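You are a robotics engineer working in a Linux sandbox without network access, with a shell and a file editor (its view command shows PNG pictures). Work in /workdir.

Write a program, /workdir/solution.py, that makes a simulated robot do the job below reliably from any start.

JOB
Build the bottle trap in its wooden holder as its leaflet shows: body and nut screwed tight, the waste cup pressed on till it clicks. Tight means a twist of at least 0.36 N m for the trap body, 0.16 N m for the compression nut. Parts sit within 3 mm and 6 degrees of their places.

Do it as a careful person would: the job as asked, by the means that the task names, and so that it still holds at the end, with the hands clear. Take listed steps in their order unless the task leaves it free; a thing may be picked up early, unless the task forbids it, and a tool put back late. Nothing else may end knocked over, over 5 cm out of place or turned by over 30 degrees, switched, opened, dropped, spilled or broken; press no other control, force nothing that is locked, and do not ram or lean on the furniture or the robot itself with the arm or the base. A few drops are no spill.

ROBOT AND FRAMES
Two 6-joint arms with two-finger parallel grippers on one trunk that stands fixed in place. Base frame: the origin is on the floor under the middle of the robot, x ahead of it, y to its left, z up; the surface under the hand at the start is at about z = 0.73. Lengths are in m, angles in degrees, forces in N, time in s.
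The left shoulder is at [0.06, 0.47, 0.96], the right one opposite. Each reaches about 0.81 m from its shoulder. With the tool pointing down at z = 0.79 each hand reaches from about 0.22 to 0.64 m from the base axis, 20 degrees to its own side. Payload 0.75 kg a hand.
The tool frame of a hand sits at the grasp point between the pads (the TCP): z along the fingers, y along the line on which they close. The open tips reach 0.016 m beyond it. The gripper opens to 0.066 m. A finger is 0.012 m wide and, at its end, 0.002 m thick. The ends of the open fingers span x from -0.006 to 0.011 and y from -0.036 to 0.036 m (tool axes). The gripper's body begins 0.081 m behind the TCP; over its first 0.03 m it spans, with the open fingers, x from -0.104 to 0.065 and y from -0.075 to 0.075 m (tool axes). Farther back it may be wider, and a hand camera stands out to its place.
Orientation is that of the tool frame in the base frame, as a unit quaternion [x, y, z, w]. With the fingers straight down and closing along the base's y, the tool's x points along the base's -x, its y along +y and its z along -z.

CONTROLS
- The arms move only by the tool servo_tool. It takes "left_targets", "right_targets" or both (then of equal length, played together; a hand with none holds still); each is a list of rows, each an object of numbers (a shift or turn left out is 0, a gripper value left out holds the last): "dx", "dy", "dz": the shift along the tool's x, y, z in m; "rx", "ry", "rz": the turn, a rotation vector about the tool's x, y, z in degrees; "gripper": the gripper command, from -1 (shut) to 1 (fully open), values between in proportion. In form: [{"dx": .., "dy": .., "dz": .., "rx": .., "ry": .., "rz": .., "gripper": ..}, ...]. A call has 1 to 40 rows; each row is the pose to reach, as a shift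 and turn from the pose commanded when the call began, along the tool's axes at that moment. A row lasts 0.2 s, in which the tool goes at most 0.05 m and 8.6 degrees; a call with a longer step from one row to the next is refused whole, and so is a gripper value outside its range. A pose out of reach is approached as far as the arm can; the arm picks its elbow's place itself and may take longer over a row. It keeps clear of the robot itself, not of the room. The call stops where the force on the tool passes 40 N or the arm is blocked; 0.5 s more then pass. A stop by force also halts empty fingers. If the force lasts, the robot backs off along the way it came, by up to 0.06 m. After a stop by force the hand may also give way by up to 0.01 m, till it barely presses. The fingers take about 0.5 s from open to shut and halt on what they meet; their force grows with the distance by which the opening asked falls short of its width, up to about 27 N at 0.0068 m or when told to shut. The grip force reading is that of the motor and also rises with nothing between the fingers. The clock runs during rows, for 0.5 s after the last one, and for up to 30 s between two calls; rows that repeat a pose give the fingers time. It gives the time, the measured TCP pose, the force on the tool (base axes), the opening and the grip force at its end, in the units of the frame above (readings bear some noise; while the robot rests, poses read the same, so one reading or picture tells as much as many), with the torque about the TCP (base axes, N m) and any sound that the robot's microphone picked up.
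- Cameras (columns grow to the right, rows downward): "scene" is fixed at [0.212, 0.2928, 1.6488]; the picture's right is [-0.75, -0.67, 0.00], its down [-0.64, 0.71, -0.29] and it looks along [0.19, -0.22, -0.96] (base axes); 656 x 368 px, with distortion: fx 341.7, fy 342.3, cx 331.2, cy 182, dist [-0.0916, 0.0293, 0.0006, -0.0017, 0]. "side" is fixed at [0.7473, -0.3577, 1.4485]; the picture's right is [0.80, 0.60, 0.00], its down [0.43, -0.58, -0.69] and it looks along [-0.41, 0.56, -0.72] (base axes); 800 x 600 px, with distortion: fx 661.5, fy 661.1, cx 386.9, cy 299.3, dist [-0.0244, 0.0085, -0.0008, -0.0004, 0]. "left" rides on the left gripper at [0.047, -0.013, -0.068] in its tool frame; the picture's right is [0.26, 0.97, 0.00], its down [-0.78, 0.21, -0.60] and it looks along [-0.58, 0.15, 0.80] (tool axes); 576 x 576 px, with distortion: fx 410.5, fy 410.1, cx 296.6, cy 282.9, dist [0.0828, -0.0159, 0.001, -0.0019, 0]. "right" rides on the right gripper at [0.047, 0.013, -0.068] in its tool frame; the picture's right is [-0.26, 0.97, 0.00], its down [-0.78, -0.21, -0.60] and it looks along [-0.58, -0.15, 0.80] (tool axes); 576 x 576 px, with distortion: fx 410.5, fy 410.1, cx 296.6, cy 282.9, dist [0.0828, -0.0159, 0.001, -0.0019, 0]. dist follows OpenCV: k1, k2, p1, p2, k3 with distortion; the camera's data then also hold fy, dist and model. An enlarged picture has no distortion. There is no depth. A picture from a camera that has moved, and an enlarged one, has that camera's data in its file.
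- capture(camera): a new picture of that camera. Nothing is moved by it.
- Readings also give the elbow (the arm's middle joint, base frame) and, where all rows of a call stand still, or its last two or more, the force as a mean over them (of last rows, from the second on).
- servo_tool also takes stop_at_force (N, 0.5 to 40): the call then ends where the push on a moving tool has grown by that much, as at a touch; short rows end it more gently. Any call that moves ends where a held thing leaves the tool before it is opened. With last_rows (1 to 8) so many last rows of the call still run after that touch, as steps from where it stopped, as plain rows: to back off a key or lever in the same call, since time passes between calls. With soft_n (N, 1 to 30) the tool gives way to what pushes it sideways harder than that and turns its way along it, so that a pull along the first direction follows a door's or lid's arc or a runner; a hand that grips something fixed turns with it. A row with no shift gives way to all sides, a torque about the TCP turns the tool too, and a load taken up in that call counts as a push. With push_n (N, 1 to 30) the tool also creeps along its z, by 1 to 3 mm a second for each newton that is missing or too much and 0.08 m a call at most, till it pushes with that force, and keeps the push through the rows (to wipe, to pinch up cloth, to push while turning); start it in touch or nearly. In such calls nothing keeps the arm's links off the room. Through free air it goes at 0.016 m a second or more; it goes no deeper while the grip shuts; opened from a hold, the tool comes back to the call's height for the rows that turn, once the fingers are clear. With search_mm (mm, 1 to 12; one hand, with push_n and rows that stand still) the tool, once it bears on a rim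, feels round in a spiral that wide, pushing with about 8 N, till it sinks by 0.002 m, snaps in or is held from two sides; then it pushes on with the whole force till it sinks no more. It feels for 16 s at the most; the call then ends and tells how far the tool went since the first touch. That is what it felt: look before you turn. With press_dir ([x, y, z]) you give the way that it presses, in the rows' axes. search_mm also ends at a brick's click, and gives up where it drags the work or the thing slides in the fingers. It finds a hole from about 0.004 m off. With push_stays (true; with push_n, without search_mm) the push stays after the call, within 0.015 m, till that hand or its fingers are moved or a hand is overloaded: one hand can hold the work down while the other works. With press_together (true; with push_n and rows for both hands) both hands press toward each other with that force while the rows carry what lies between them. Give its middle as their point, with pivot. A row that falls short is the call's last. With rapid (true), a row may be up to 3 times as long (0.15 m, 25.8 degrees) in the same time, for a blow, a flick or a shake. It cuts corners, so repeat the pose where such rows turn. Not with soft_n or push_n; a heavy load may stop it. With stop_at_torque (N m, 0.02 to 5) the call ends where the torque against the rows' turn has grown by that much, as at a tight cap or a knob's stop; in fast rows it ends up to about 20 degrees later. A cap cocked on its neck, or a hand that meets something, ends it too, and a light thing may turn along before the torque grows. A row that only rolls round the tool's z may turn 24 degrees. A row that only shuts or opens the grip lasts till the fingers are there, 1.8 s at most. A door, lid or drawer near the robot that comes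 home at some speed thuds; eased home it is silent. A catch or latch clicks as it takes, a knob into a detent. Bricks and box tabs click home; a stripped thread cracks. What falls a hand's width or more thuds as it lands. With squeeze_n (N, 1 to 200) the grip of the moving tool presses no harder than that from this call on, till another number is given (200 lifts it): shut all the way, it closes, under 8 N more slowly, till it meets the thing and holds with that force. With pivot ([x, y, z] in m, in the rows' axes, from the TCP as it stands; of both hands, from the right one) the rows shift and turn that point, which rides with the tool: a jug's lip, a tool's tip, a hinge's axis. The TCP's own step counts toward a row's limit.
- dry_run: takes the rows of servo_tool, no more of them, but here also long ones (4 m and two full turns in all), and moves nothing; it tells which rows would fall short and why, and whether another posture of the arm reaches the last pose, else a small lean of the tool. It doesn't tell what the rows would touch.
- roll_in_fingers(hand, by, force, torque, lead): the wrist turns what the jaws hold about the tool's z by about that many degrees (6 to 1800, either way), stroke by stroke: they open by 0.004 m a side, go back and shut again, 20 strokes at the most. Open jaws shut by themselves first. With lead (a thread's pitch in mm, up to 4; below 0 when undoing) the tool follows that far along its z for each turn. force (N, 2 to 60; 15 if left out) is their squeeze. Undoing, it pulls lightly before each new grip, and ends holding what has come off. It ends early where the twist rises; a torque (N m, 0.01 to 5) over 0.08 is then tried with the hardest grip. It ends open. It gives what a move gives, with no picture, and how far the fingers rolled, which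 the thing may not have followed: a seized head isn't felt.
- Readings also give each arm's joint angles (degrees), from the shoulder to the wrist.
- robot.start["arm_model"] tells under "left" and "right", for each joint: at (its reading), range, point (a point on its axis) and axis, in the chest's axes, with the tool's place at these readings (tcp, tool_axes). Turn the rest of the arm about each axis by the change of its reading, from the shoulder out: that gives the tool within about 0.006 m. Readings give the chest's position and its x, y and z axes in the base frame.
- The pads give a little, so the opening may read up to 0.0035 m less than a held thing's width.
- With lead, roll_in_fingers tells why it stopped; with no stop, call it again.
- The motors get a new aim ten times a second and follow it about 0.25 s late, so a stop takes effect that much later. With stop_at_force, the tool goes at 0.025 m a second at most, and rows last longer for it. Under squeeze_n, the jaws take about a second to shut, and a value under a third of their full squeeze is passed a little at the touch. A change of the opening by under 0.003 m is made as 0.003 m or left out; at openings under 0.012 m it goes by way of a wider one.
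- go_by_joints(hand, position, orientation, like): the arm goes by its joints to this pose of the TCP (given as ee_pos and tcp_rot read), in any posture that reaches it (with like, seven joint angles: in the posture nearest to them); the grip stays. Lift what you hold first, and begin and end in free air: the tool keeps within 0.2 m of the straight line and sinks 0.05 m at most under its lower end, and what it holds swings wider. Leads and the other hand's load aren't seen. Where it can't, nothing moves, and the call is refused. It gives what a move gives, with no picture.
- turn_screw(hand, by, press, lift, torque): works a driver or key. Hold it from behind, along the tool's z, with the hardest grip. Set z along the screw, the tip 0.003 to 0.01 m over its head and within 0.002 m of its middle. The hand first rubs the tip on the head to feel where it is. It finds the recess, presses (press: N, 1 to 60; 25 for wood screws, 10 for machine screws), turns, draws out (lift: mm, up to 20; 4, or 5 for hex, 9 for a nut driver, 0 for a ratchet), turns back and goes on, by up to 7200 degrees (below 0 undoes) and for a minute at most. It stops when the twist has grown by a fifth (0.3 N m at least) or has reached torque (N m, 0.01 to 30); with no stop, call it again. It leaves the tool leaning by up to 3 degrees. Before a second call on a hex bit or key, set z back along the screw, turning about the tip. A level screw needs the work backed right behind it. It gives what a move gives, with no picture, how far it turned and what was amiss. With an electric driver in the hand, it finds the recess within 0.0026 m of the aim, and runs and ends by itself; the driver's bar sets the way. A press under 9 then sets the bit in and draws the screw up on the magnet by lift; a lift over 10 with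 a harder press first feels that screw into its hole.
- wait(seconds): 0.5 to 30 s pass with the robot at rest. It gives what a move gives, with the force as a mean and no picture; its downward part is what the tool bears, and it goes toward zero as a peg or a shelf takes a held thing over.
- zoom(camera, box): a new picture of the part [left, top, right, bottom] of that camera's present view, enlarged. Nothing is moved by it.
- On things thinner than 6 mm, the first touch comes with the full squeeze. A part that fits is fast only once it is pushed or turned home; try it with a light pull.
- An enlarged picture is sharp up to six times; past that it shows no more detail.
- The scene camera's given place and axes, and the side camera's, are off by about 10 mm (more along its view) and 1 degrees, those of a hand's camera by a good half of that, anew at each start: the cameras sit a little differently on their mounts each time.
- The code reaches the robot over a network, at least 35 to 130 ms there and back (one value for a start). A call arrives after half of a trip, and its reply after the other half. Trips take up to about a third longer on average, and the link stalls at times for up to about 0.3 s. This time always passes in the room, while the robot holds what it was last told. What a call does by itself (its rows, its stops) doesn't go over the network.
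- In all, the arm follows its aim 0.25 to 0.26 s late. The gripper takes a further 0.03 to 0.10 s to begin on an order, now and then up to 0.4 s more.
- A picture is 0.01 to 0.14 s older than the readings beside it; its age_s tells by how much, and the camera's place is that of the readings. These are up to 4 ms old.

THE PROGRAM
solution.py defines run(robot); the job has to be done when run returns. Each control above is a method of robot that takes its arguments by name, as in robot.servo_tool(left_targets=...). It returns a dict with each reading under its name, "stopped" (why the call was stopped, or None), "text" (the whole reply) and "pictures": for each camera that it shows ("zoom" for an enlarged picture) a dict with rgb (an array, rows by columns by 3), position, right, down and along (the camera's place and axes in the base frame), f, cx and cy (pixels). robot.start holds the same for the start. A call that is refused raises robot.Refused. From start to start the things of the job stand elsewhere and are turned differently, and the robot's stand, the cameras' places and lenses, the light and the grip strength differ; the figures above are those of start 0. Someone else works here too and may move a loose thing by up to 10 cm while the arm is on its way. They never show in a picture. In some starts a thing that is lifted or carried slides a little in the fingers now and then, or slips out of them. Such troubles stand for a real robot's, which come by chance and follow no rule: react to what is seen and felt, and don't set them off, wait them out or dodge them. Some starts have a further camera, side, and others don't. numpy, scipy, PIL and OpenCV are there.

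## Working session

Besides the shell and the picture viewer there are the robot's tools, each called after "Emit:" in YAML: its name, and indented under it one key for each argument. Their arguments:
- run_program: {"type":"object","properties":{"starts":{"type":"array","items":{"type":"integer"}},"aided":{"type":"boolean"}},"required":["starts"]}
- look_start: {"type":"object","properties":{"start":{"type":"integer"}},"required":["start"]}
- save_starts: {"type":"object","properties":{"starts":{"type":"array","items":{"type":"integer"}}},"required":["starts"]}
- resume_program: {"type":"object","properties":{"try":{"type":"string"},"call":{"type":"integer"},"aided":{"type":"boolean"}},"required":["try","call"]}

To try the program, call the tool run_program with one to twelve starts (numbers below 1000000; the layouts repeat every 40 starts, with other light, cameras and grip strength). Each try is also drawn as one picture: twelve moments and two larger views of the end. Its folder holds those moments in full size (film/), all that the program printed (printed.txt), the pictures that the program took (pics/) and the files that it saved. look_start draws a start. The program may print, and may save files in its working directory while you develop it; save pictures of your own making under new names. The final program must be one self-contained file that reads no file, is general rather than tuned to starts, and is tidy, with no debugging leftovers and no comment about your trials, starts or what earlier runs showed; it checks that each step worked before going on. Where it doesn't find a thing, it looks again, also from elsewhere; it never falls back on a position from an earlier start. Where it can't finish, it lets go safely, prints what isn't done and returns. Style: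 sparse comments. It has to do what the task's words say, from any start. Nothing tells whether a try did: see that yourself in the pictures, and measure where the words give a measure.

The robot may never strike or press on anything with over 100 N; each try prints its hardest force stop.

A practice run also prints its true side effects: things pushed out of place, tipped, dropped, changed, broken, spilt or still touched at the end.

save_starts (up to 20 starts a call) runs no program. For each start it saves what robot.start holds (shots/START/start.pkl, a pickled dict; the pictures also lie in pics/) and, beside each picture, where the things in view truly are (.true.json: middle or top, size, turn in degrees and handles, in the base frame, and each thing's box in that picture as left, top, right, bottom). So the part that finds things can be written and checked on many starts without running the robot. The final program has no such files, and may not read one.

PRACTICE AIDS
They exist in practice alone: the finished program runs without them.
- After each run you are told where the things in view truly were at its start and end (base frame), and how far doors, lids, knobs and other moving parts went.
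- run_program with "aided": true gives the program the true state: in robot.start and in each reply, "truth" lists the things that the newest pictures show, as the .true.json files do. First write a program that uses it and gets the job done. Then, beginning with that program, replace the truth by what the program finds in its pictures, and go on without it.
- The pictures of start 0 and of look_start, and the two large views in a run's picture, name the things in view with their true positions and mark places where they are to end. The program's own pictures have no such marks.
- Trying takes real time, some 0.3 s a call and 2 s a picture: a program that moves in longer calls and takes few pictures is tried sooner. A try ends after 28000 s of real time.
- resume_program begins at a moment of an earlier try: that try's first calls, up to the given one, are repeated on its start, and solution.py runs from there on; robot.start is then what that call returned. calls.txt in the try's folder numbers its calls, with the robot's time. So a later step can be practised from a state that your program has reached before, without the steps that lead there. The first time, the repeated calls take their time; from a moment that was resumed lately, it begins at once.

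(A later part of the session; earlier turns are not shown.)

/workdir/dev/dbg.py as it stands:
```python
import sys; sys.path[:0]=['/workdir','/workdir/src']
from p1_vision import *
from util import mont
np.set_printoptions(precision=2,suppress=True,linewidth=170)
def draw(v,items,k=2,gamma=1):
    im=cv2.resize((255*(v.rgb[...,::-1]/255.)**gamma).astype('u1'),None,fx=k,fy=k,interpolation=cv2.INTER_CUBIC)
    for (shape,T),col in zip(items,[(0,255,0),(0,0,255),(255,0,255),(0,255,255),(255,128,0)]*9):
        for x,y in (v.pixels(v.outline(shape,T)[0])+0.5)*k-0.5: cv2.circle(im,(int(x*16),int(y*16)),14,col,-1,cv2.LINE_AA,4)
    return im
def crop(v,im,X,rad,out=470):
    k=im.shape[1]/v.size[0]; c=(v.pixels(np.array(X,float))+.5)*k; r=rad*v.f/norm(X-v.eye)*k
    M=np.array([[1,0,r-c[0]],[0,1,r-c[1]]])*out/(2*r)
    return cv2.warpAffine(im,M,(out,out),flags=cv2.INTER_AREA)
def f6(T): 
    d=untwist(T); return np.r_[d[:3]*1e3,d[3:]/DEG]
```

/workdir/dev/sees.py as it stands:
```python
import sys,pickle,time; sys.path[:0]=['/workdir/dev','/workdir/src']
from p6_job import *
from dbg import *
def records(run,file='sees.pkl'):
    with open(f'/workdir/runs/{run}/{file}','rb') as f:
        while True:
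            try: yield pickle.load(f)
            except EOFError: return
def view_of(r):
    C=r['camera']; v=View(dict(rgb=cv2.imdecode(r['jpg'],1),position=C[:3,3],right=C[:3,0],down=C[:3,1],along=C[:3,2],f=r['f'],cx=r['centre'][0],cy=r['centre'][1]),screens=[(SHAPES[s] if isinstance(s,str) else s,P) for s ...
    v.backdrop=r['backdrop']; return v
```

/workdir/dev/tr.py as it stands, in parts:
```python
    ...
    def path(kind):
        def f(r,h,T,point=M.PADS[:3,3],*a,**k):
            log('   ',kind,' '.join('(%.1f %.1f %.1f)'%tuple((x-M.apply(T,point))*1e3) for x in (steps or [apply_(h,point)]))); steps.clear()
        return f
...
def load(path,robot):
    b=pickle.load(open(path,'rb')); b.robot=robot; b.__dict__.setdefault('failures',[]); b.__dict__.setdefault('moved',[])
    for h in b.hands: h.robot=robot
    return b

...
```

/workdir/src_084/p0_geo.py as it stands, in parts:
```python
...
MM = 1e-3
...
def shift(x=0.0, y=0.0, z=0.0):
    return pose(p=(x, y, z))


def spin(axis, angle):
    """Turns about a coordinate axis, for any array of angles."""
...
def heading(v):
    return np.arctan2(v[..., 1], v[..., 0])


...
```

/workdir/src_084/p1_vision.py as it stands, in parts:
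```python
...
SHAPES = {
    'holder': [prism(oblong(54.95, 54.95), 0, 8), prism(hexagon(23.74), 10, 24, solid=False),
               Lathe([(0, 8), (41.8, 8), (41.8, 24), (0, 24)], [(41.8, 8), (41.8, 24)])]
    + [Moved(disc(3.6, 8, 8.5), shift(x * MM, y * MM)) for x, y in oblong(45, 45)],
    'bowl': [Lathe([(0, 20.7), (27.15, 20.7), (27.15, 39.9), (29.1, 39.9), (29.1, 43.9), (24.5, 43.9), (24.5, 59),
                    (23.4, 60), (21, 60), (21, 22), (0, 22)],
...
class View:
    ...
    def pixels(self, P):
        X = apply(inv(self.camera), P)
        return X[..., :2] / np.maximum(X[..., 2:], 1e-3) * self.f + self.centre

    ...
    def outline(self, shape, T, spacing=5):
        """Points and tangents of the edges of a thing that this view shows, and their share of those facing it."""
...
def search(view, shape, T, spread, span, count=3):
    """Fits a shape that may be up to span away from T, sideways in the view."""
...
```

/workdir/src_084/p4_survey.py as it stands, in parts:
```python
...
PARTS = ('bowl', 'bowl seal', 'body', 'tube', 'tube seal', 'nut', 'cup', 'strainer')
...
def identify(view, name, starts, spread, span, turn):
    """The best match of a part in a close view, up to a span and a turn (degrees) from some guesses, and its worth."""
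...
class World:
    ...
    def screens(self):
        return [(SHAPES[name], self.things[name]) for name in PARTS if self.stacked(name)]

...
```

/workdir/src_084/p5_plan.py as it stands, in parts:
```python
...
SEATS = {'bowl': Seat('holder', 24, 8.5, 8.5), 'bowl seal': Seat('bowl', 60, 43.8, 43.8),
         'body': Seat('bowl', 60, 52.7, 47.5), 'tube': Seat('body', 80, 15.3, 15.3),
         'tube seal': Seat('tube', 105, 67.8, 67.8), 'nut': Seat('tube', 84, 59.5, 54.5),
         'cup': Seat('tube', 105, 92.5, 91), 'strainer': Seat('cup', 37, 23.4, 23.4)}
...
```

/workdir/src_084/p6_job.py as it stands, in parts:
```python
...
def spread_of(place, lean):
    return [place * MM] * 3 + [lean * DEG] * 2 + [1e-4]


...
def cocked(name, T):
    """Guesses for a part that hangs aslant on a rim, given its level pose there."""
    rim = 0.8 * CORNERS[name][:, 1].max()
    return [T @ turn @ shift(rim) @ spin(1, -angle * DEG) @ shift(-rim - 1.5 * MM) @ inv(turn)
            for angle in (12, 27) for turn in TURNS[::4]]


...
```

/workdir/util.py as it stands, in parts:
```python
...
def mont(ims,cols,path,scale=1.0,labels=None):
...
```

Emit:
run_program:
  starts: [20,21,22,23,24,25,26,27,28,29]

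```text
start 20: the program ran to its end; ended at 1354 s after 880 calls; force stops 0; side effects: none; picture: runs/084_start20/film.png
truly, at the start (base frame, m): trap bowl middle [0.377, -0.229, 0.76], turned -76.0 degrees; bowl seal middle [0.279, -0.086, 0.746], turned -99.0 degrees; inlet tube middle [0.611, -0.191, 0.782], turned 28.0 degrees; tube seal middle [0.267, -0.165, 0.747], turned -99.0 degrees; basket strainer middle [0.356, 0.035, 0.744], turned -145.0 degrees; trap body middle [0.476, 0.058, 0.756], turned 163.0 degrees; compression nut middle [0.569, -0.107, 0.742], turned 95.0 degrees; waste cup middle [0.519, -0.317, 0.749], turned 8.0 degrees; tube stand middle [0.525, -0.235, 0.747], turned -90.0 degrees; soap tank middle [0.31, 0.21, 0.753], turned -90.0 degrees; seal rest middle [0.274, -0.121, 0.737], turned -9.0 degrees; drip dish middle [0.395, 0.21, 0.738], turned -90.0 degrees; plate divider middle [0.415, -0.68, 0.778], turned -90.0 degrees; plate divider middle [0.455, -0.68, 0.778], turned -90.0 degrees; plate divider middle [0.375, -0.68, 0.778], turned -90.0 degrees; plate divider middle [0.495, -0.68, 0.778], turned -90.0 degrees
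truly, at the end (base frame, m): trap bowl middle [0.435, -0.11, 0.768], turned -34.0 degrees; bowl seal middle [0.434, -0.11, 0.784], turned 166.0 degrees; inlet tube middle [0.435, -0.11, 0.853], turned 32.0 degrees; tube seal middle [0.435, -0.11, 0.872], turned -135.0 degrees; basket strainer middle [0.435, -0.111, 0.929], turned -155.0 degrees; trap body middle [0.435, -0.121, 0.826], turned -88.0 degrees; compression nut middle [0.435, -0.11, 0.867], turned -61.0 degrees; waste cup middle [0.435, -0.11, 0.911], turned 108.0 degrees; plate divider middle [0.375, -0.68, 0.778], turned -90.0 degrees; plate divider middle [0.415, -0.68, 0.778], turned -90.0 degrees; plate divider middle [0.455, -0.68, 0.778], turned -90.0 degrees; green tea towel middle [0.401, 0.559, 0.754], its own corners [[0.395, 0.577, 0.733], [0.489, 0.449, 0.745], [0.32, 0.484, 0.733], [0.361, 0.692, 0.733]], 23% lying open; plate divider middle [0.495, -0.68, 0.778], turned -90.0 degrees; divider block middle [0.455, -0.68, 0.741], turned -90.0 degrees; plate divider middle [0.535, -0.68, 0.778], turned -90.0 degrees
Trouble: the tube seal is not home
The trap is built.

start 21: the program ran to its end; ended at 1347 s after 903 calls; force stops 0; side effects: none; picture: runs/084_start21/film.png
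truly, at the start (base frame, m): trap bowl middle [0.61, 0.071, 0.76], turned 151.0 degrees; bowl seal middle [0.344, 0.079, 0.746], turned -90.0 degrees; inlet tube middle [0.453, -0.164, 0.782], turned 63.0 degrees; tube seal middle [0.344, -0.001, 0.747], turned -90.0 degrees; basket strainer middle [0.429, 0.232, 0.744], turned -126.0 degrees; trap body middle [0.612, 0.233, 0.756], turned 78.0 degrees; compression nut middle [0.351, -0.144, 0.742], turned 46.0 degrees; waste cup middle [0.477, -0.068, 0.749], turned 101.0 degrees; soap tank middle [0.36, 0.36, 0.753], turned -90.0 degrees; seal rest middle [0.344, 0.044, 0.737], turned 0.0 degrees; drip dish middle [0.445, 0.36, 0.738], turned -90.0 degrees; bristle head middle [0.54, 0.36, 0.749], turned -90.0 degrees; tube stand middle [0.575, -0.085, 0.747], turned -90.0 degrees; tank cap middle [0.615, 0.36, 0.739], turned -90.0 degrees
truly, at the end (base frame, m): trap bowl middle [0.485, 0.04, 0.768], turned 87.0 degrees; bowl seal middle [0.485, 0.04, 0.784], turned -23.0 degrees; inlet tube middle [0.485, 0.039, 0.853], turned -13.0 degrees; tube seal middle [0.485, 0.039, 0.872], turned -126.0 degrees; basket strainer middle [0.485, 0.039, 0.929], turned 143.0 degrees; trap body middle [0.484, 0.029, 0.826], turned -93.0 degrees; compression nut middle [0.485, 0.04, 0.867], turned -96.0 degrees; waste cup middle [0.485, 0.039, 0.911], turned 40.0 degrees; plate divider middle [0.425, -0.53, 0.778], turned -90.0 degrees; green tea towel middle [0.451, 0.709, 0.754], its own corners [[0.445, 0.727, 0.733], [0.539, 0.599, 0.745], [0.37, 0.634, 0.733], [0.411, 0.842, 0.733]], 23% lying open; plate divider middle [0.465, -0.53, 0.778], turned -90.0 degrees; plate divider middle [0.505, -0.53, 0.778], turned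 -90.0 degrees
The trap is built.

start 22: the program ran to its end; ended at 1319 s after 792 calls; force stops 0; side effects: none; picture: runs/084_start22/film.png
truly, at the start (base frame, m): trap bowl middle [0.412, -0.111, 0.76], turned -153.0 degrees; bowl seal middle [0.268, 0.103, 0.746], turned -67.0 degrees; inlet tube middle [0.586, 0.059, 0.782], turned -108.0 degrees; tube seal middle [0.298, 0.029, 0.747], turned -67.0 degrees; basket strainer middle [0.299, 0.237, 0.744], turned 172.0 degrees; trap body middle [0.462, 0.198, 0.756], turned 27.0 degrees; compression nut middle [0.559, -0.168, 0.742], turned 37.0 degrees; waste cup middle [0.311, -0.097, 0.749], turned 81.0 degrees; tube stand middle [0.525, -0.085, 0.747], turned -90.0 degrees; seal rest middle [0.281, 0.07, 0.737], turned 23.0 degrees; soap tank middle [0.31, 0.36, 0.753], turned -90.0 degrees; drip dish middle [0.395, 0.36, 0.738], turned -90.0 degrees; bristle head middle [0.49, 0.36, 0.749], turned -90.0 degrees; trap leaflet middle [0.771, 0.083, 0.863], turned -91.0 degrees
truly, at the end (base frame, m): trap bowl middle [0.435, 0.04, 0.768], turned -93.0 degrees; bowl seal middle [0.434, 0.04, 0.784], turned 0.0 degrees; inlet tube middle [0.435, 0.041, 0.853], turned -99.0 degrees; tube seal middle [0.435, 0.041, 0.872], turned -96.0 degrees; basket strainer middle [0.436, 0.041, 0.929], turned 63.0 degrees; trap body middle [0.435, 0.029, 0.826], turned -91.0 degrees; compression nut middle [0.435, 0.04, 0.867], turned -54.0 degrees; waste cup middle [0.435, 0.041, 0.911], turned 101.0 degrees; plate divider middle [0.375, -0.53, 0.778], turned -90.0 degrees; green tea towel middle [0.401, 0.709, 0.754], its own corners [[0.395, 0.727, 0.733], [0.489, 0.599, 0.745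], [0.32, 0.634, 0.733], [0.361, 0.842, 0.733]], 23% lying open; plate divider middle [0.415, -0.53, 0.778], turned -90.0 degrees; plate divider middle [0.455, -0.53, 0.778], turned -90.0 degrees; plate divider middle [0.495, -0.53, 0.778], turned -90.0 degrees; divider block middle [0.455, -0.53, 0.741], turned -90.0 degrees; soap tank middle [0.31, 0.36, 0.753], turned -90.0 degrees
The trap is built.

start 23: the program ran to its end; ended at 1316 s after 834 calls; force stops 0; side effects: none; picture: runs/084_start23/film.png
truly, at the start (base frame, m): trap bowl middle [0.403, 0.095, 0.76], turned 97.0 degrees; bowl seal middle [0.299, 0.004, 0.746], turned -112.0 degrees; inlet tube middle [0.569, -0.135, 0.782], turned -30.0 degrees; tube seal middle [0.269, -0.07, 0.747], turned -112.0 degrees; basket strainer middle [0.501, 0.007, 0.744], turned 119.0 degrees; trap body middle [0.544, 0.106, 0.756], turned -13.0 degrees; compression nut middle [0.421, -0.268, 0.742], turned -59.0 degrees; waste cup middle [0.333, -0.275, 0.749], turned -80.0 degrees; seal rest middle [0.286, -0.028, 0.737], turned -22.0 degrees; soap tank middle [0.31, 0.21, 0.753], turned -90.0 degrees; tube stand middle [0.525, -0.235, 0.747], turned -90.0 degrees; drip dish middle [0.395, 0.21, 0.738], turned -90.0 degrees; bristle head middle [0.49, 0.21, 0.749], turned -90.0 degrees; tank cap middle [0.565, 0.21, 0.739], turned -90.0 degrees; trap leaflet middle [0.761, -0.119, 0.863], turned -91.0 degrees
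truly, at the end (base frame, m): trap bowl middle [0.435, -0.11, 0.768], turned -33.0 degrees; bowl seal middle [0.435, -0.11, 0.784], turned -137.0 degrees; inlet tube middle [0.435, -0.109, 0.853], turned -21.0 degrees; tube seal middle [0.435, -0.109, 0.872], turned -127.0 degrees; basket strainer middle [0.434, -0.107, 0.929], turned 152.0 degrees; trap body middle [0.435, -0.121, 0.826], turned -89.0 degrees; compression nut middle [0.435, -0.11, 0.867], turned 106.0 degrees; waste cup middle [0.435, -0.109, 0.911], turned -10.0 degrees; plate divider middle [0.375, -0.68, 0.778], turned -90.0 degrees; plate divider middle [0.415, -0.68, 0.778], turned -90.0 degrees; green tea towel middle [0.401, 0.559, 0.754], its own corners [[0.395, 0.577, 0.733], [0.488, 0.449, 0.745], [0.32, 0.485, 0.733], [0.36, 0.693, 0.733]], 23% lying open; plate divider middle [0.455, -0.68, 0.778], turned -90.0 degrees; plate divider middle [0.495, -0.68, 0.778], turned -90.0 degrees; divider block middle [0.455, -0.68, 0.741], turned -90.0 degrees; plate divider middle [0.535, -0.68, 0.778], turned -90.0 degrees
Trouble: the right arm was stopped: stopped in row 7 (right hand): the held thing left the tool; the commanded pose is now the measured one
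The trap is built.

start 24: the program ran to its end; ended at 1396 s after 832 calls; force stops 0; side effects: none; picture: runs/084_start24/film.png
truly, at the start (base frame, m): trap bowl middle [0.416, 0.113, 0.76], turned 39.0 degrees; bowl seal middle [0.282, -0.066, 0.746], turned -85.0 degrees; inlet tube middle [0.548, 0.069, 0.782], turned 84.0 degrees; tube seal middle [0.289, -0.146, 0.747], turned -85.0 degrees; basket strainer middle [0.417, 0.015, 0.744], turned 81.0 degrees; trap body middle [0.564, -0.012, 0.756], turned 105.0 degrees; compression nut middle [0.58, -0.125, 0.742], turned -71.0 degrees; waste cup middle [0.366, -0.242, 0.749], turned -33.0 degrees; tube stand middle [0.525, -0.235, 0.747], turned -90.0 degrees; seal rest middle [0.285, -0.101, 0.737], turned 5.0 degrees; soap tank middle [0.31, 0.21, 0.753], turned -90.0 degrees; drip dish middle [0.395, 0.21, 0.738], turned -90.0 degrees; bristle head middle [0.49, 0.21, 0.749], turned -90.0 degrees; tank cap middle [0.565, 0.21, 0.739], turned -90.0 degrees; trap leaflet middle [0.772, -0.09, 0.863], turned -89.0 degrees
truly, at the end (base frame, m): trap bowl middle [0.435, -0.11, 0.768], turned 87.0 degrees; bowl seal middle [0.435, -0.11, 0.784], turned -169.0 degrees; inlet tube middle [0.434, -0.11, 0.853], turned 115.0 degrees; tube seal middle [0.434, -0.11, 0.872], turned -158.0 degrees; basket strainer middle [0.435, -0.109, 0.929], turned 72.0 degrees; trap body middle [0.435, -0.122, 0.826], turned -90.0 degrees; compression nut middle [0.435, -0.11, 0.867], turned 123.0 degrees; waste cup middle [0.434, -0.11, 0.911], turned -84.0 degrees; plate divider middle [0.375, -0.68, 0.778], turned -90.0 degrees; plate divider middle [0.415, -0.68, 0.778], turned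 -90.0 degrees; plate divider middle [0.455, -0.68, 0.778], turned -90.0 degrees; green tea towel middle [0.401, 0.559, 0.754], its own corners [[0.395, 0.577, 0.733], [0.489, 0.449, 0.745], [0.32, 0.484, 0.733], [0.361, 0.692, 0.733]], 23% lying open; plate divider middle [0.495, -0.68, 0.778], turned -90.0 degrees; divider block middle [0.455, -0.68, 0.741], turned -90.0 degrees; plate divider middle [0.535, -0.68, 0.778], turned -90.0 degrees
The trap is built.

start 25: the program ran to its end; ended at 1290 s after 829 calls; force stops 0; side effects: none; picture: runs/084_start25/film.png
truly, at the start (base frame, m): trap bowl middle [0.304, 0.245, 0.76], turned -24.0 degrees; bowl seal middle [0.304, 0.085, 0.746], turned -74.0 degrees; inlet tube middle [0.341, -0.071, 0.782], turned 66.0 degrees; tube seal middle [0.326, 0.008, 0.747], turned -74.0 degrees; basket strainer middle [0.421, 0.155, 0.744], turned 107.0 degrees; trap body middle [0.589, 0.1, 0.756], turned -152.0 degrees; compression nut middle [0.435, -0.101, 0.742], turned -143.0 degrees; waste cup middle [0.556, -0.168, 0.749], turned 15.0 degrees; seal rest middle [0.313, 0.052, 0.737], turned 16.0 degrees; soap tank middle [0.31, 0.36, 0.753], turned -90.0 degrees; tube stand middle [0.525, -0.085, 0.747], turned -90.0 degrees; drip dish middle [0.395, 0.36, 0.738], turned -90.0 degrees; bristle head middle [0.49, 0.36, 0.749], turned -90.0 degrees; tank cap middle [0.565, 0.36, 0.739], turned -90.0 degrees
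truly, at the end (base frame, m): trap bowl middle [0.435, 0.04, 0.768], turned -93.0 degrees; bowl seal middle [0.436, 0.04, 0.784], turned -4.0 degrees; inlet tube middle [0.435, 0.04, 0.853], turned 76.0 degrees; tube seal middle [0.435, 0.04, 0.872], turned -75.0 degrees; basket strainer middle [0.436, 0.04, 0.929], turned 159.0 degrees; trap body middle [0.435, 0.029, 0.826], turned -90.0 degrees; compression nut middle [0.435, 0.04, 0.867], turned -32.0 degrees; waste cup middle [0.435, 0.04, 0.911], turned 96.0 degrees; plate divider middle [0.375, -0.53, 0.778], turned -90.0 degrees; green tea towel middle [0.401, 0.709, 0.754], its own corners [[0.395, 0.727, 0.733], [0.489, 0.599, 0.745], [0.32, 0.634, 0.733], [0.361, 0.842, 0.733]], 23% lying open; plate divider middle [0.415, -0.53, 0.778], turned -90.0 degrees; plate divider middle [0.455, -0.53, 0.778], turned -90.0 degrees; plate divider middle [0.495, -0.53, 0.778], turned -90.0 degrees; divider block middle [0.455, -0.53, 0.741], turned -90.0 degrees; soap tank middle [0.31, 0.36, 0.753], turned -90.0 degrees
The trap is built.

start 26: the program ran to its end; ended at 1330 s after 900 calls; force stops 0; side effects: none; picture: runs/084_start26/film.png
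truly, at the start (base frame, m): trap bowl middle [0.416, 0.174, 0.76], turned -74.0 degrees; bowl seal middle [0.31, 0.135, 0.746], turned -84.0 degrees; inlet tube middle [0.552, -0.139, 0.782], turned 112.0 degrees; tube seal middle [0.319, 0.055, 0.747], turned -84.0 degrees; basket strainer middle [0.294, 0.262, 0.744], turned -97.0 degrees; trap body middle [0.533, 0.259, 0.756], turned 107.0 degrees; compression nut middle [0.535, 0.137, 0.742], turned 51.0 degrees; waste cup middle [0.337, -0.102, 0.749], turned -131.0 degrees; bristle head middle [0.49, 0.36, 0.749], turned -90.0 degrees; drip dish middle [0.395, 0.36, 0.738], turned -90.0 degrees; soap tank middle [0.31, 0.36, 0.753], turned -90.0 degrees; tank cap middle [0.565, 0.36, 0.739], turned -90.0 degrees; tube stand middle [0.491, -0.116, 0.747], turned -79.0 degrees; seal rest middle [0.314, 0.1, 0.737], turned 6.0 degrees; trap leaflet middle [0.745, 0.143, 0.863], turned -90.0 degrees
truly, at the end (base frame, m): trap bowl middle [0.435, 0.04, 0.768], turned -33.0 degrees; bowl seal middle [0.435, 0.04, 0.784], turned -6.0 degrees; inlet tube middle [0.435, 0.039, 0.853], turned 163.0 degrees; tube seal middle [0.435, 0.04, 0.872], turned 111.0 degrees; basket strainer middle [0.435, 0.039, 0.929], turned 123.0 degrees; trap body middle [0.435, 0.029, 0.826], turned -90.0 degrees; compression nut middle [0.435, 0.04, 0.867], turned -122.0 degrees; waste cup middle [0.435, 0.039, 0.911], turned -120.0 degrees; plate divider middle [0.375, -0.53, 0.778], turned -90.0 degrees; green tea towel middle [0.401, 0.709, 0.754], its own corners [[0.395, 0.727, 0.733], [0.489, 0.599, 0.745], [0.32, 0.634, 0.733], [0.361, 0.842, 0.733]], 23% lying open; plate divider middle [0.415, -0.53, 0.778], turned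 -90.0 degrees; plate divider middle [0.455, -0.53, 0.778], turned -90.0 degrees; plate divider middle [0.495, -0.53, 0.778], turned -90.0 degrees; divider block middle [0.455, -0.53, 0.741], turned -90.0 degrees; soap tank middle [0.31, 0.36, 0.753], turned -90.0 degrees
Trouble: the tube seal has missed its seat
Trouble: the fingers missed the tube seal
The trap is built.

start 27: the program ran to its end; ended at 1327 s after 902 calls; force stops 0; side effects: none; picture: runs/084_start27/film.png
truly, at the start (base frame, m): trap bowl middle [0.481, 0.155, 0.76], turned -6.0 degrees; bowl seal middle [0.367, 0.153, 0.746], turned -93.0 degrees; inlet tube middle [0.311, -0.142, 0.782], turned 5.0 degrees; tube seal middle [0.362, 0.073, 0.747], turned -93.0 degrees; basket strainer middle [0.381, 0.269, 0.744], turned 37.0 degrees; trap body middle [0.5, 0.263, 0.756], turned 99.0 degrees; compression nut middle [0.592, 0.156, 0.742], turned 103.0 degrees; waste cup middle [0.434, -0.098, 0.749], turned 128.0 degrees; soap tank middle [0.36, 0.36, 0.753], turned -90.0 degrees; seal rest middle [0.365, 0.118, 0.737], turned -3.0 degrees; drip dish middle [0.445, 0.36, 0.738], turned -90.0 degrees; bristle head middle [0.54, 0.36, 0.749], turned -90.0 degrees; tube stand middle [0.575, -0.085, 0.747], turned -90.0 degrees; tank cap middle [0.615, 0.36, 0.739], turned -90.0 degrees
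truly, at the end (base frame, m): trap bowl middle [0.485, 0.04, 0.768], turned 27.0 degrees; bowl seal middle [0.485, 0.039, 0.784], turned -8.0 degrees; inlet tube middle [0.485, 0.04, 0.853], turned 15.0 degrees; tube seal middle [0.485, 0.04, 0.872], turned -135.0 degrees; basket strainer middle [0.486, 0.041, 0.929], turned 106.0 degrees; trap body middle [0.484, 0.028, 0.826], turned -95.0 degrees; compression nut middle [0.485, 0.04, 0.867], turned -98.0 degrees; waste cup middle [0.485, 0.039, 0.911], turned 118.0 degrees; plate divider middle [0.425, -0.53, 0.778], turned -90.0 degrees; green tea towel middle [0.451, 0.709, 0.754], its own corners [[0.445, 0.727, 0.733], [0.539, 0.599, 0.745], [0.37, 0.634, 0.733], [0.411, 0.842, 0.733]], 23% lying open; plate divider middle [0.465, -0.53, 0.778], turned -90.0 degrees; plate divider middle [0.505, -0.53, 0.778], turned -90.0 degrees; soap tank middle [0.36, 0.36, 0.753], turned -90.0 degrees
The trap is built.

start 28: the program ran to its end; ended at 1396 s after 914 calls; force stops 0; side effects: none; picture: runs/084_start28/film.png
truly, at the start (base frame, m): trap bowl middle [0.485, 0.14, 0.76], turned 51.0 degrees; bowl seal middle [0.341, 0.055, 0.746], turned -69.0 degrees; inlet tube middle [0.634, 0.071, 0.782], turned 103.0 degrees; tube seal middle [0.37, -0.019, 0.747], turned -69.0 degrees; basket strainer middle [0.374, 0.251, 0.744], turned -2.0 degrees; trap body middle [0.491, 0.25, 0.756], turned -164.0 degrees; compression nut middle [0.538, -0.172, 0.742], turned -33.0 degrees; waste cup middle [0.417, -0.152, 0.749], turned -27.0 degrees; soap tank middle [0.36, 0.36, 0.753], turned -90.0 degrees; seal rest middle [0.354, 0.023, 0.737], turned 21.0 degrees; drip dish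 middle [0.445, 0.36, 0.738], turned -90.0 degrees; bristle head middle [0.54, 0.36, 0.749], turned -90.0 degrees; tube stand middle [0.575, -0.085, 0.747], turned -90.0 degrees; tank cap middle [0.615, 0.36, 0.739], turned -90.0 degrees
truly, at the end (base frame, m): trap bowl middle [0.485, 0.04, 0.768], turned 87.0 degrees; bowl seal middle [0.485, 0.039, 0.784], turned -7.0 degrees; inlet tube middle [0.486, 0.04, 0.853], turned 32.0 degrees; tube seal middle [0.486, 0.04, 0.872], turned -99.0 degrees; basket strainer middle [0.485, 0.04, 0.929], turned -93.0 degrees; trap body middle [0.485, 0.028, 0.826], turned -90.0 degrees; compression nut middle [0.485, 0.04, 0.867], turned 94.0 degrees; waste cup middle [0.486, 0.04, 0.911], turned -87.0 degrees; green tea towel middle [0.451, 0.709, 0.754], its own corners [[0.445, 0.727, 0.733], [0.539, 0.599, 0.745], [0.37, 0.634, 0.733], [0.411, 0.842, 0.733]], 23% lying open; plate divider middle [0.505, -0.53, 0.778], turned -90.0 degrees; soap tank middle [0.36, 0.36, 0.753], turned -90.0 degrees; divider block middle [0.505, -0.53, 0.741], turned -90.0 degrees
Trouble: the left arm was stopped: stopped in row 8 (left hand): the held thing left the tool; the commanded pose is now the measured one
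Trouble: the left arm was stopped: stopped in row 8 (left hand): the held thing left the tool; the commanded pose is now the measured one
The trap is built.

start 29: the program ran to its end; ended at 1715 s after 1211 calls; force stops 0; side effects: none; picture: runs/084_start29/film.png
truly, at the start (base frame, m): trap bowl middle [0.559, 0.121, 0.76], turned 82.0 degrees; bowl seal middle [0.265, 0.141, 0.746], turned -98.0 degrees; inlet tube middle [0.481, -0.119, 0.782], turned 150.0 degrees; tube seal middle [0.254, 0.062, 0.747], turned -98.0 degrees; basket strainer middle [0.332, 0.325, 0.744], turned -143.0 degrees; trap body middle [0.53, 0.295, 0.756], turned 108.0 degrees; compression nut middle [0.29, -0.042, 0.742], turned 138.0 degrees; waste cup middle [0.383, -0.033, 0.749], turned 9.0 degrees; bristle head middle [0.49, 0.41, 0.749], turned -90.0 degrees; drip dish middle [0.395, 0.41, 0.738], turned -90.0 degrees; tank cap middle [0.565, 0.41, 0.739], turned -90.0 degrees; soap tank middle [0.31, 0.41, 0.753], turned -90.0 degrees; tube stand middle [0.525, -0.035, 0.747], turned -90.0 degrees; seal rest middle [0.26, 0.106, 0.737], turned -8.0 degrees; trap leaflet middle [0.741, 0.086, 0.863], turned -84.0 degrees
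truly, at the end (base frame, m): trap bowl middle [0.435, 0.09, 0.768], turned 86.0 degrees; bowl seal middle [0.435, 0.09, 0.784], turned -42.0 degrees; inlet tube middle [0.436, 0.09, 0.853], turned 90.0 degrees; tube seal middle [0.436, 0.09, 0.872], turned -178.0 degrees; basket strainer middle [0.455, 0.288, 0.744], turned -130.0 degrees; trap body middle [0.436, 0.079, 0.826], turned -86.0 degrees; compression nut middle [0.435, 0.09, 0.867], turned -73.0 degrees; waste cup middle [0.436, 0.09, 0.911], turned 57.0 degrees; plate divider middle [0.375, -0.48, 0.778], turned -90.0 degrees; green tea towel middle [0.401, 0.759, 0.754], its own corners [[0.395, 0.777, 0.733], [0.488, 0.649, 0.745], [0.32, 0.685, 0.733], [0.36, 0.893, 0.733]], 23% lying open; plate divider middle [0.415, -0.48, 0.778], turned -90.0 degrees; plate divider middle [0.455, -0.48, 0.778], turned -90.0 degrees; soap tank middle [0.31, 0.41, 0.753], turned -90.0 degrees; plate divider middle [0.495, -0.48, 0.778], turned -90.0 degrees; divider block middle [0.455, -0.48, 0.741], turned -90.0 degrees
Trouble: the left arm was stopped: stopped in row 31 (left hand): the held thing left the tool; the commanded pose is now the measured one
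Trouble: the fingers missed the strainer
Trouble: the fingers missed the strainer
Trouble: the fingers missed the strainer
Trouble: the fingers missed the strainer
Trouble: the fingers missed the strainer
Trouble: the fingers missed the strainer
Trouble: the strainer is not home
Trouble: the fingers missed the strainer
Trouble: the fingers missed the strainer
Not fitted: strainer
```

View /workdir/runs/084_start29/film.png

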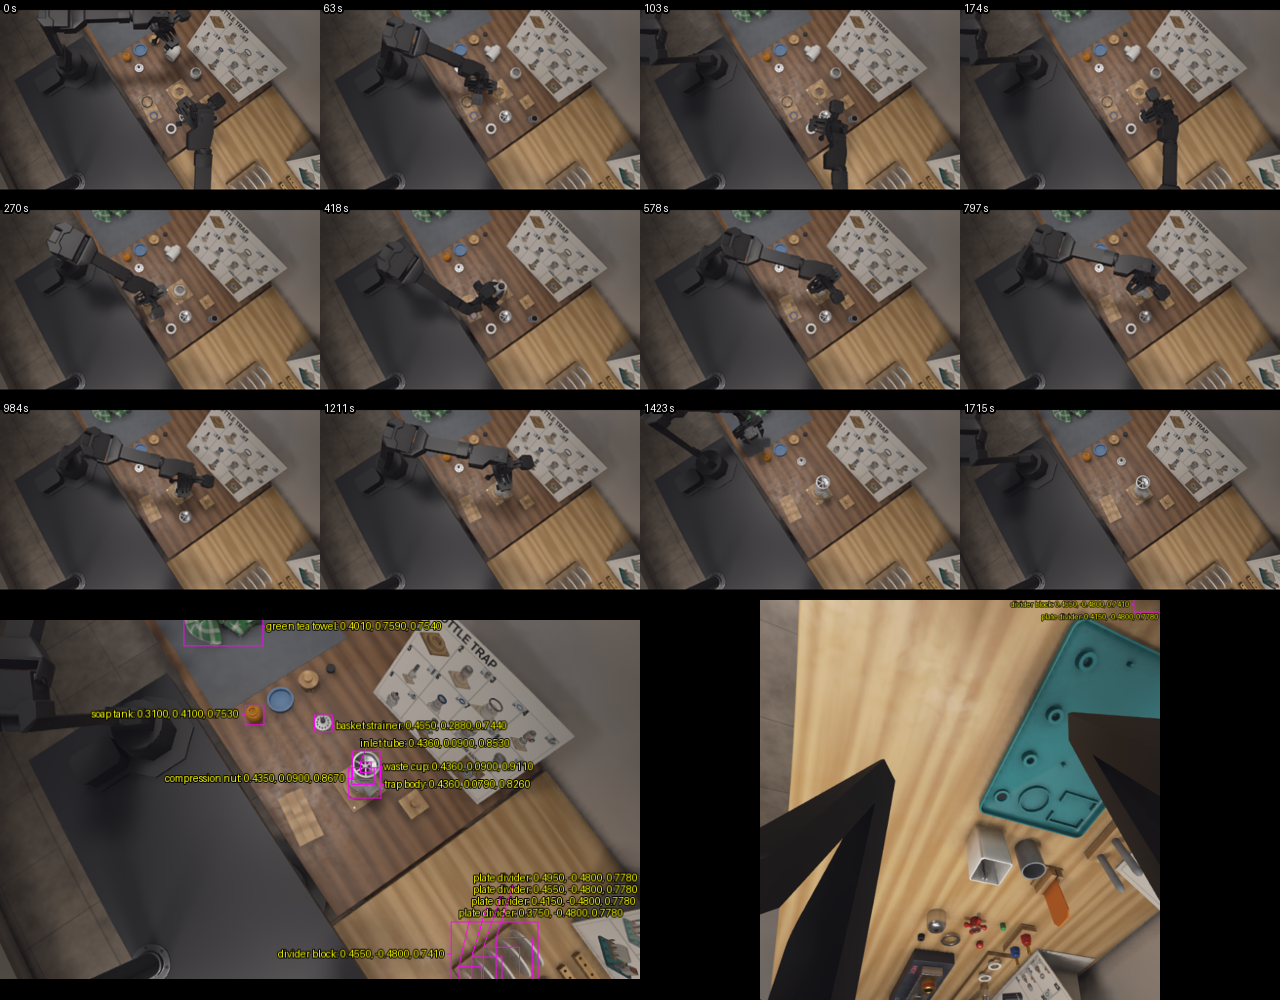

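```bash
cd /workdir; ls runs/084_start29/pics/*.png | wc -l; ls runs/084_start29/pics/ | grep -v json | tail -130 | tr '\n' ' '; grep -n "go_by_joints" runs/084_start29/calls.txt | tail -22 | tr '\n' ';'
```

```text
347
498_zoom.png 501_zoom.png 504_zoom.png 514_zoom.png 518_zoom.png 551_zoom.png 554_zoom.png 555_zoom.png 556_zoom.png 557_zoom.png 558_zoom.png 559_zoom.png 560_zoom.png 561_zoom.png 562_zoom.png 563_zoom.png 564_zoom.png 565_zoom.png 566_zoom.png 567_zoom.png 568_zoom.png 571_zoom.png 574_zoom.png 583_zoom.png 587_zoom.png 590_zoom.png 596_zoom.png 602_zoom.png 608_zoom.png 614_zoom.png 620_zoom.png 624_zoom.png 625_zoom.png 626_zoom.png 627_zoom.png 628_zoom.png 629_zoom.png 630_zoom.png 631_zoom.png 632_zoom.png 633_zoom.png 634_zoom.png 635_zoom.png 636_zoom.png 637_zoom.png 638_zoom.png 641_zoom.png 644_zoom.png 652_zoom.png 655_zoom.png 671_zoom.png 675_zoom.png 678_zoom.png 801_zoom.png 804_zoom.png 807_zoom.png 824_zoom.png 828_zoom.png 829_zoom.png 830_zoom.png 831_zoom.png 832_zoom.png 833_zoom.png 834_zoom.png 835_zoom.png 836_zoom.png 837_zoom.png 838_zoom.png 839_zoom.png 840_zoom.png 841_zoom.png 842_zoom.png 845_zoom.png 848_zoom.png 863_zoom.png 866_zoom.png 882_zoom.png 906_zoom.png 909_zoom.png 910_zoom.png 911_zoom.png 912_zoom.png 913_zoom.png 914_zoom.png 915_zoom.png 916_zoom.png 917_zoom.png 918_zoom.png 919_zoom.png 920_zoom.png 921_zoom.png 922_zoom.png 923_zoom.png 926_zoom.png 929_zoom.png 938_zoom.png 946_zoom.png 947_zoom.png 948_zoom.png 949_zoom.png 950_zoom.png 951_zoom.png 952_zoom.png 953_zoom.png 954_zoom.png 955_zoom.png 956_zoom.png 957_zoom.png 958_zoom.png 959_zoom.png 960_zoom.png 961_zoom.png 962_zoom.png 963_zoom.png 964_zoom.png 965_zoom.png 966_zoom.png 967_zoom.png 968_zoom.png 969_zoom.png 970_zoom.png 971_zoom.png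 972_zoom.png 973_zoom.png 974_zoom.png 975_zoom.png 978_zoom.png 981_zoom.png 984_zoom.png 992_zoom.png 1:1 0.8 s go_by_joints;2:2 1.6 s go_by_joints;49:49 97.4 s go_by_joints;80:80 182.6 s go_by_joints;134:134 243.8 s go_by_joints;196:196 312.4 s go_by_joints;436:436 686.9 s go_by_joints;504:504 767.6 s go_by_joints;572:572 842.0 s go_by_joints;770:770 1151.4 s go_by_joints;850:850 1251.9 s go_by_joints;882:882 1280.2 s go_by_joints;886:886 1288.3 s go_by_joints;944:944 1348.3 s go_by_joints;1004:1004 1412.1 s go_by_joints;1046:1046 1447.8 s go_by_joints;1051:1051 1467.2 s go_by_joints;1211:1211 1715.4 s go_by_joints;
```

```bash
cd /workdir; python - <<'E'
import glob,cv2,json,re
from util import mont
fs=sorted(glob.glob('runs/084_start29/pics/*.png'),key=lambda f:int(re.search(r'/(\d+)_',f.split('pics')[1])[1]))
ims=[];lab=[]
for f in fs:
    n=int(f.split('/')[-1].split('_')[0])
    if n<926: continue
    im=cv2.imread(f)
    if im.shape[0]!=im.shape[1]: continue
    ims.append(cv2.resize(im,(230,230),interpolation=cv2.INTER_AREA)); lab.append(str(n))
print(lab); mont(ims[:36],6,'v/a.png',labels=lab[:36])
E
```

```text
['926', '929', '938', '978', '981', '984', '992', '1037', '1040', '1043', '1046', '1055', '1098', '1101', '1104', '1110', '1116', '1119', '1124', '1127', '1139', '1142', '1145', '1156', '1159', '1162', '1174', '1177', '1180', '1192', '1195', '1198', '1209', '1213', '1216', '1227', '1233', '1236', '1239', '1254', '1258', '1261']
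```

View /workdir/v/a.png

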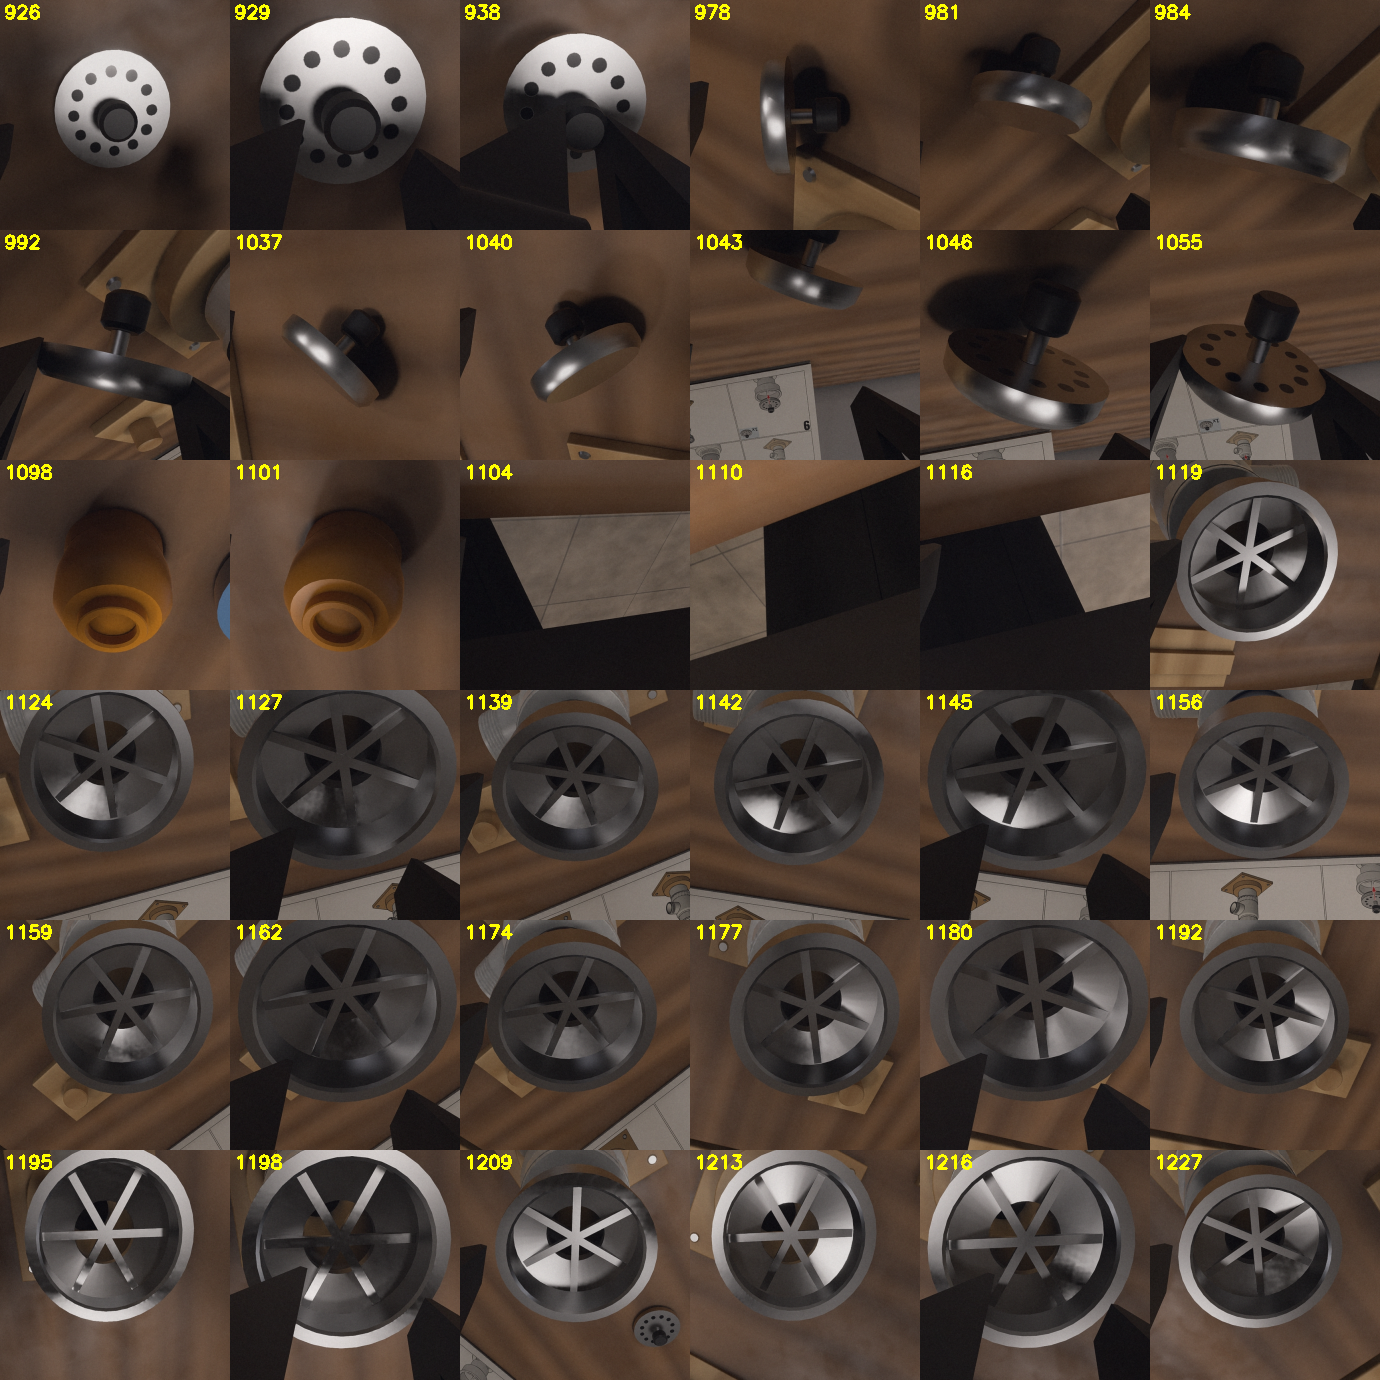

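```bash
cd /workdir; cat > t57.py <<'E'
"""Worth of each part where it is absent (views of the part below) and where it is present."""
import sys,glob,time; sys.path[:0]=['dev','src']
from sees import *
import tr
names=sys.argv[1].split(',')
def starts_of(b,name):
    seat=SEATS[name]; T=b.seat(name,seat.rest)
    level=[shift(*b.seat(name,z)[:3,3])@spin(2,heading(T[:3,0])) for z in np.linspace(seat.home,seat.mouth,int(seat.mouth-seat.home)//4+2)]
    return [T]+level+cocked(name,level[-1])
ims=[];labs=[]
for name in names:
    prev=PARTS[PARTS.index(name)-1]; A=[];P=[]
    for d in sorted(sum((glob.glob('runs/%s*/%s.pkl'%(p,name)) for p in sys.argv[2].split(',')),[])):
        run=d.split('/')[1]; b=tr.load(d,None); R=[r for r in records(run) if r['caller']=='examine' and r['T'] is not None]
        for who,out in ((prev,A),(name,P)):
            rs=[r for r in R if r['name']==who and norm((r['T'][:3,3]-b.things['holder'][:3,3])[:2])<0.01]
            for r in rs[-(2 if who in('cup','nut','body') else 1):]:
                v=view_of(r)
                if who==prev: v.screens.append((SHAPES[prev],r['T']))
                T,w=identify(v,name,starts_of(b,name),spread_of(2,4),3*MM,42); out.append(w)
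                if len(sys.argv)>3 and ((who==prev and w>float(sys.argv[3])) or (who==name and w<float(sys.argv[4]))):
                    im=v.rgb[...,::-1].copy()
                    for x,y in v.pixels(v.outline(SHAPES[name],T)[0]): cv2.circle(im,(int(x*16),int(y*16)),20,(0,255,0),-1,cv2.LINE_AA,4)
                    ims.append(im); labs.append('%s %.2f'%(run,w))
    print(name,'absent',' '.join('%.2f'%w for w in sorted(A)[::-1][:12]),'| present',' '.join('%.2f'%w for w in sorted(P)[:12]),len(A),len(P),flush=True)
if ims: mont(ims[:15],5,'v/a.png',0.48,labs[:15])
E
time python t57.py 'strainer' 072,079,082,071 0.4 0.62; python t57.py 'bowl seal,body,tube,tube seal,nut,cup' 079,082
```

```text
strainer absent 0.68 0.67 0.67 0.66 0.66 0.66 0.65 0.65 0.65 0.64 0.64 0.64 | present 0.79 0.80 0.80 0.80 0.81 0.81 0.81 0.81 0.82 0.82 0.83 0.83 36 18
bowl seal absent 0.00 0.00 0.00 0.00 0.00 0.00 0.00 0.00 0.00 | present 0.68 0.72 0.74 0.77 0.78 0.79 0.81 0.83 0.84 9 9
body absent 0.38 0.35 0.33 0.33 0.33 0.29 0.28 0.26 0.26 | present 0.62 0.62 0.63 0.64 0.64 0.64 0.65 0.65 0.66 0.66 0.67 0.67 9 18
tube absent 0.50 0.49 0.48 0.48 0.47 0.46 0.45 0.45 0.45 0.44 0.44 0.43 | present 0.73 0.73 0.77 0.80 0.81 0.82 0.84 0.85 0.86 18 9
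tube seal absent 0.00 0.00 0.00 0.00 0.00 0.00 0.00 0.00 0.00 | present 0.69 0.72 0.72 0.80 0.80 0.81 0.81 0.82 0.86 9 9
nut absent 0.41 0.40 0.39 0.37 0.37 0.37 0.35 0.34 0.33 | present 0.65 0.68 0.76 0.77 0.77 0.77 0.79 0.80 0.80 0.80 0.81 0.81 9 18
cup absent 0.51 0.39 0.38 0.36 0.34 0.34 0.31 0.28 0.28 0.27 0.26 0.25 | present 0.81 0.82 0.83 0.83 0.83 0.85 0.85 0.86 0.86 0.86 0.86 0.87 18 18
real	0m53.584s
user	0m53.008s
sys	0m0.212s
```

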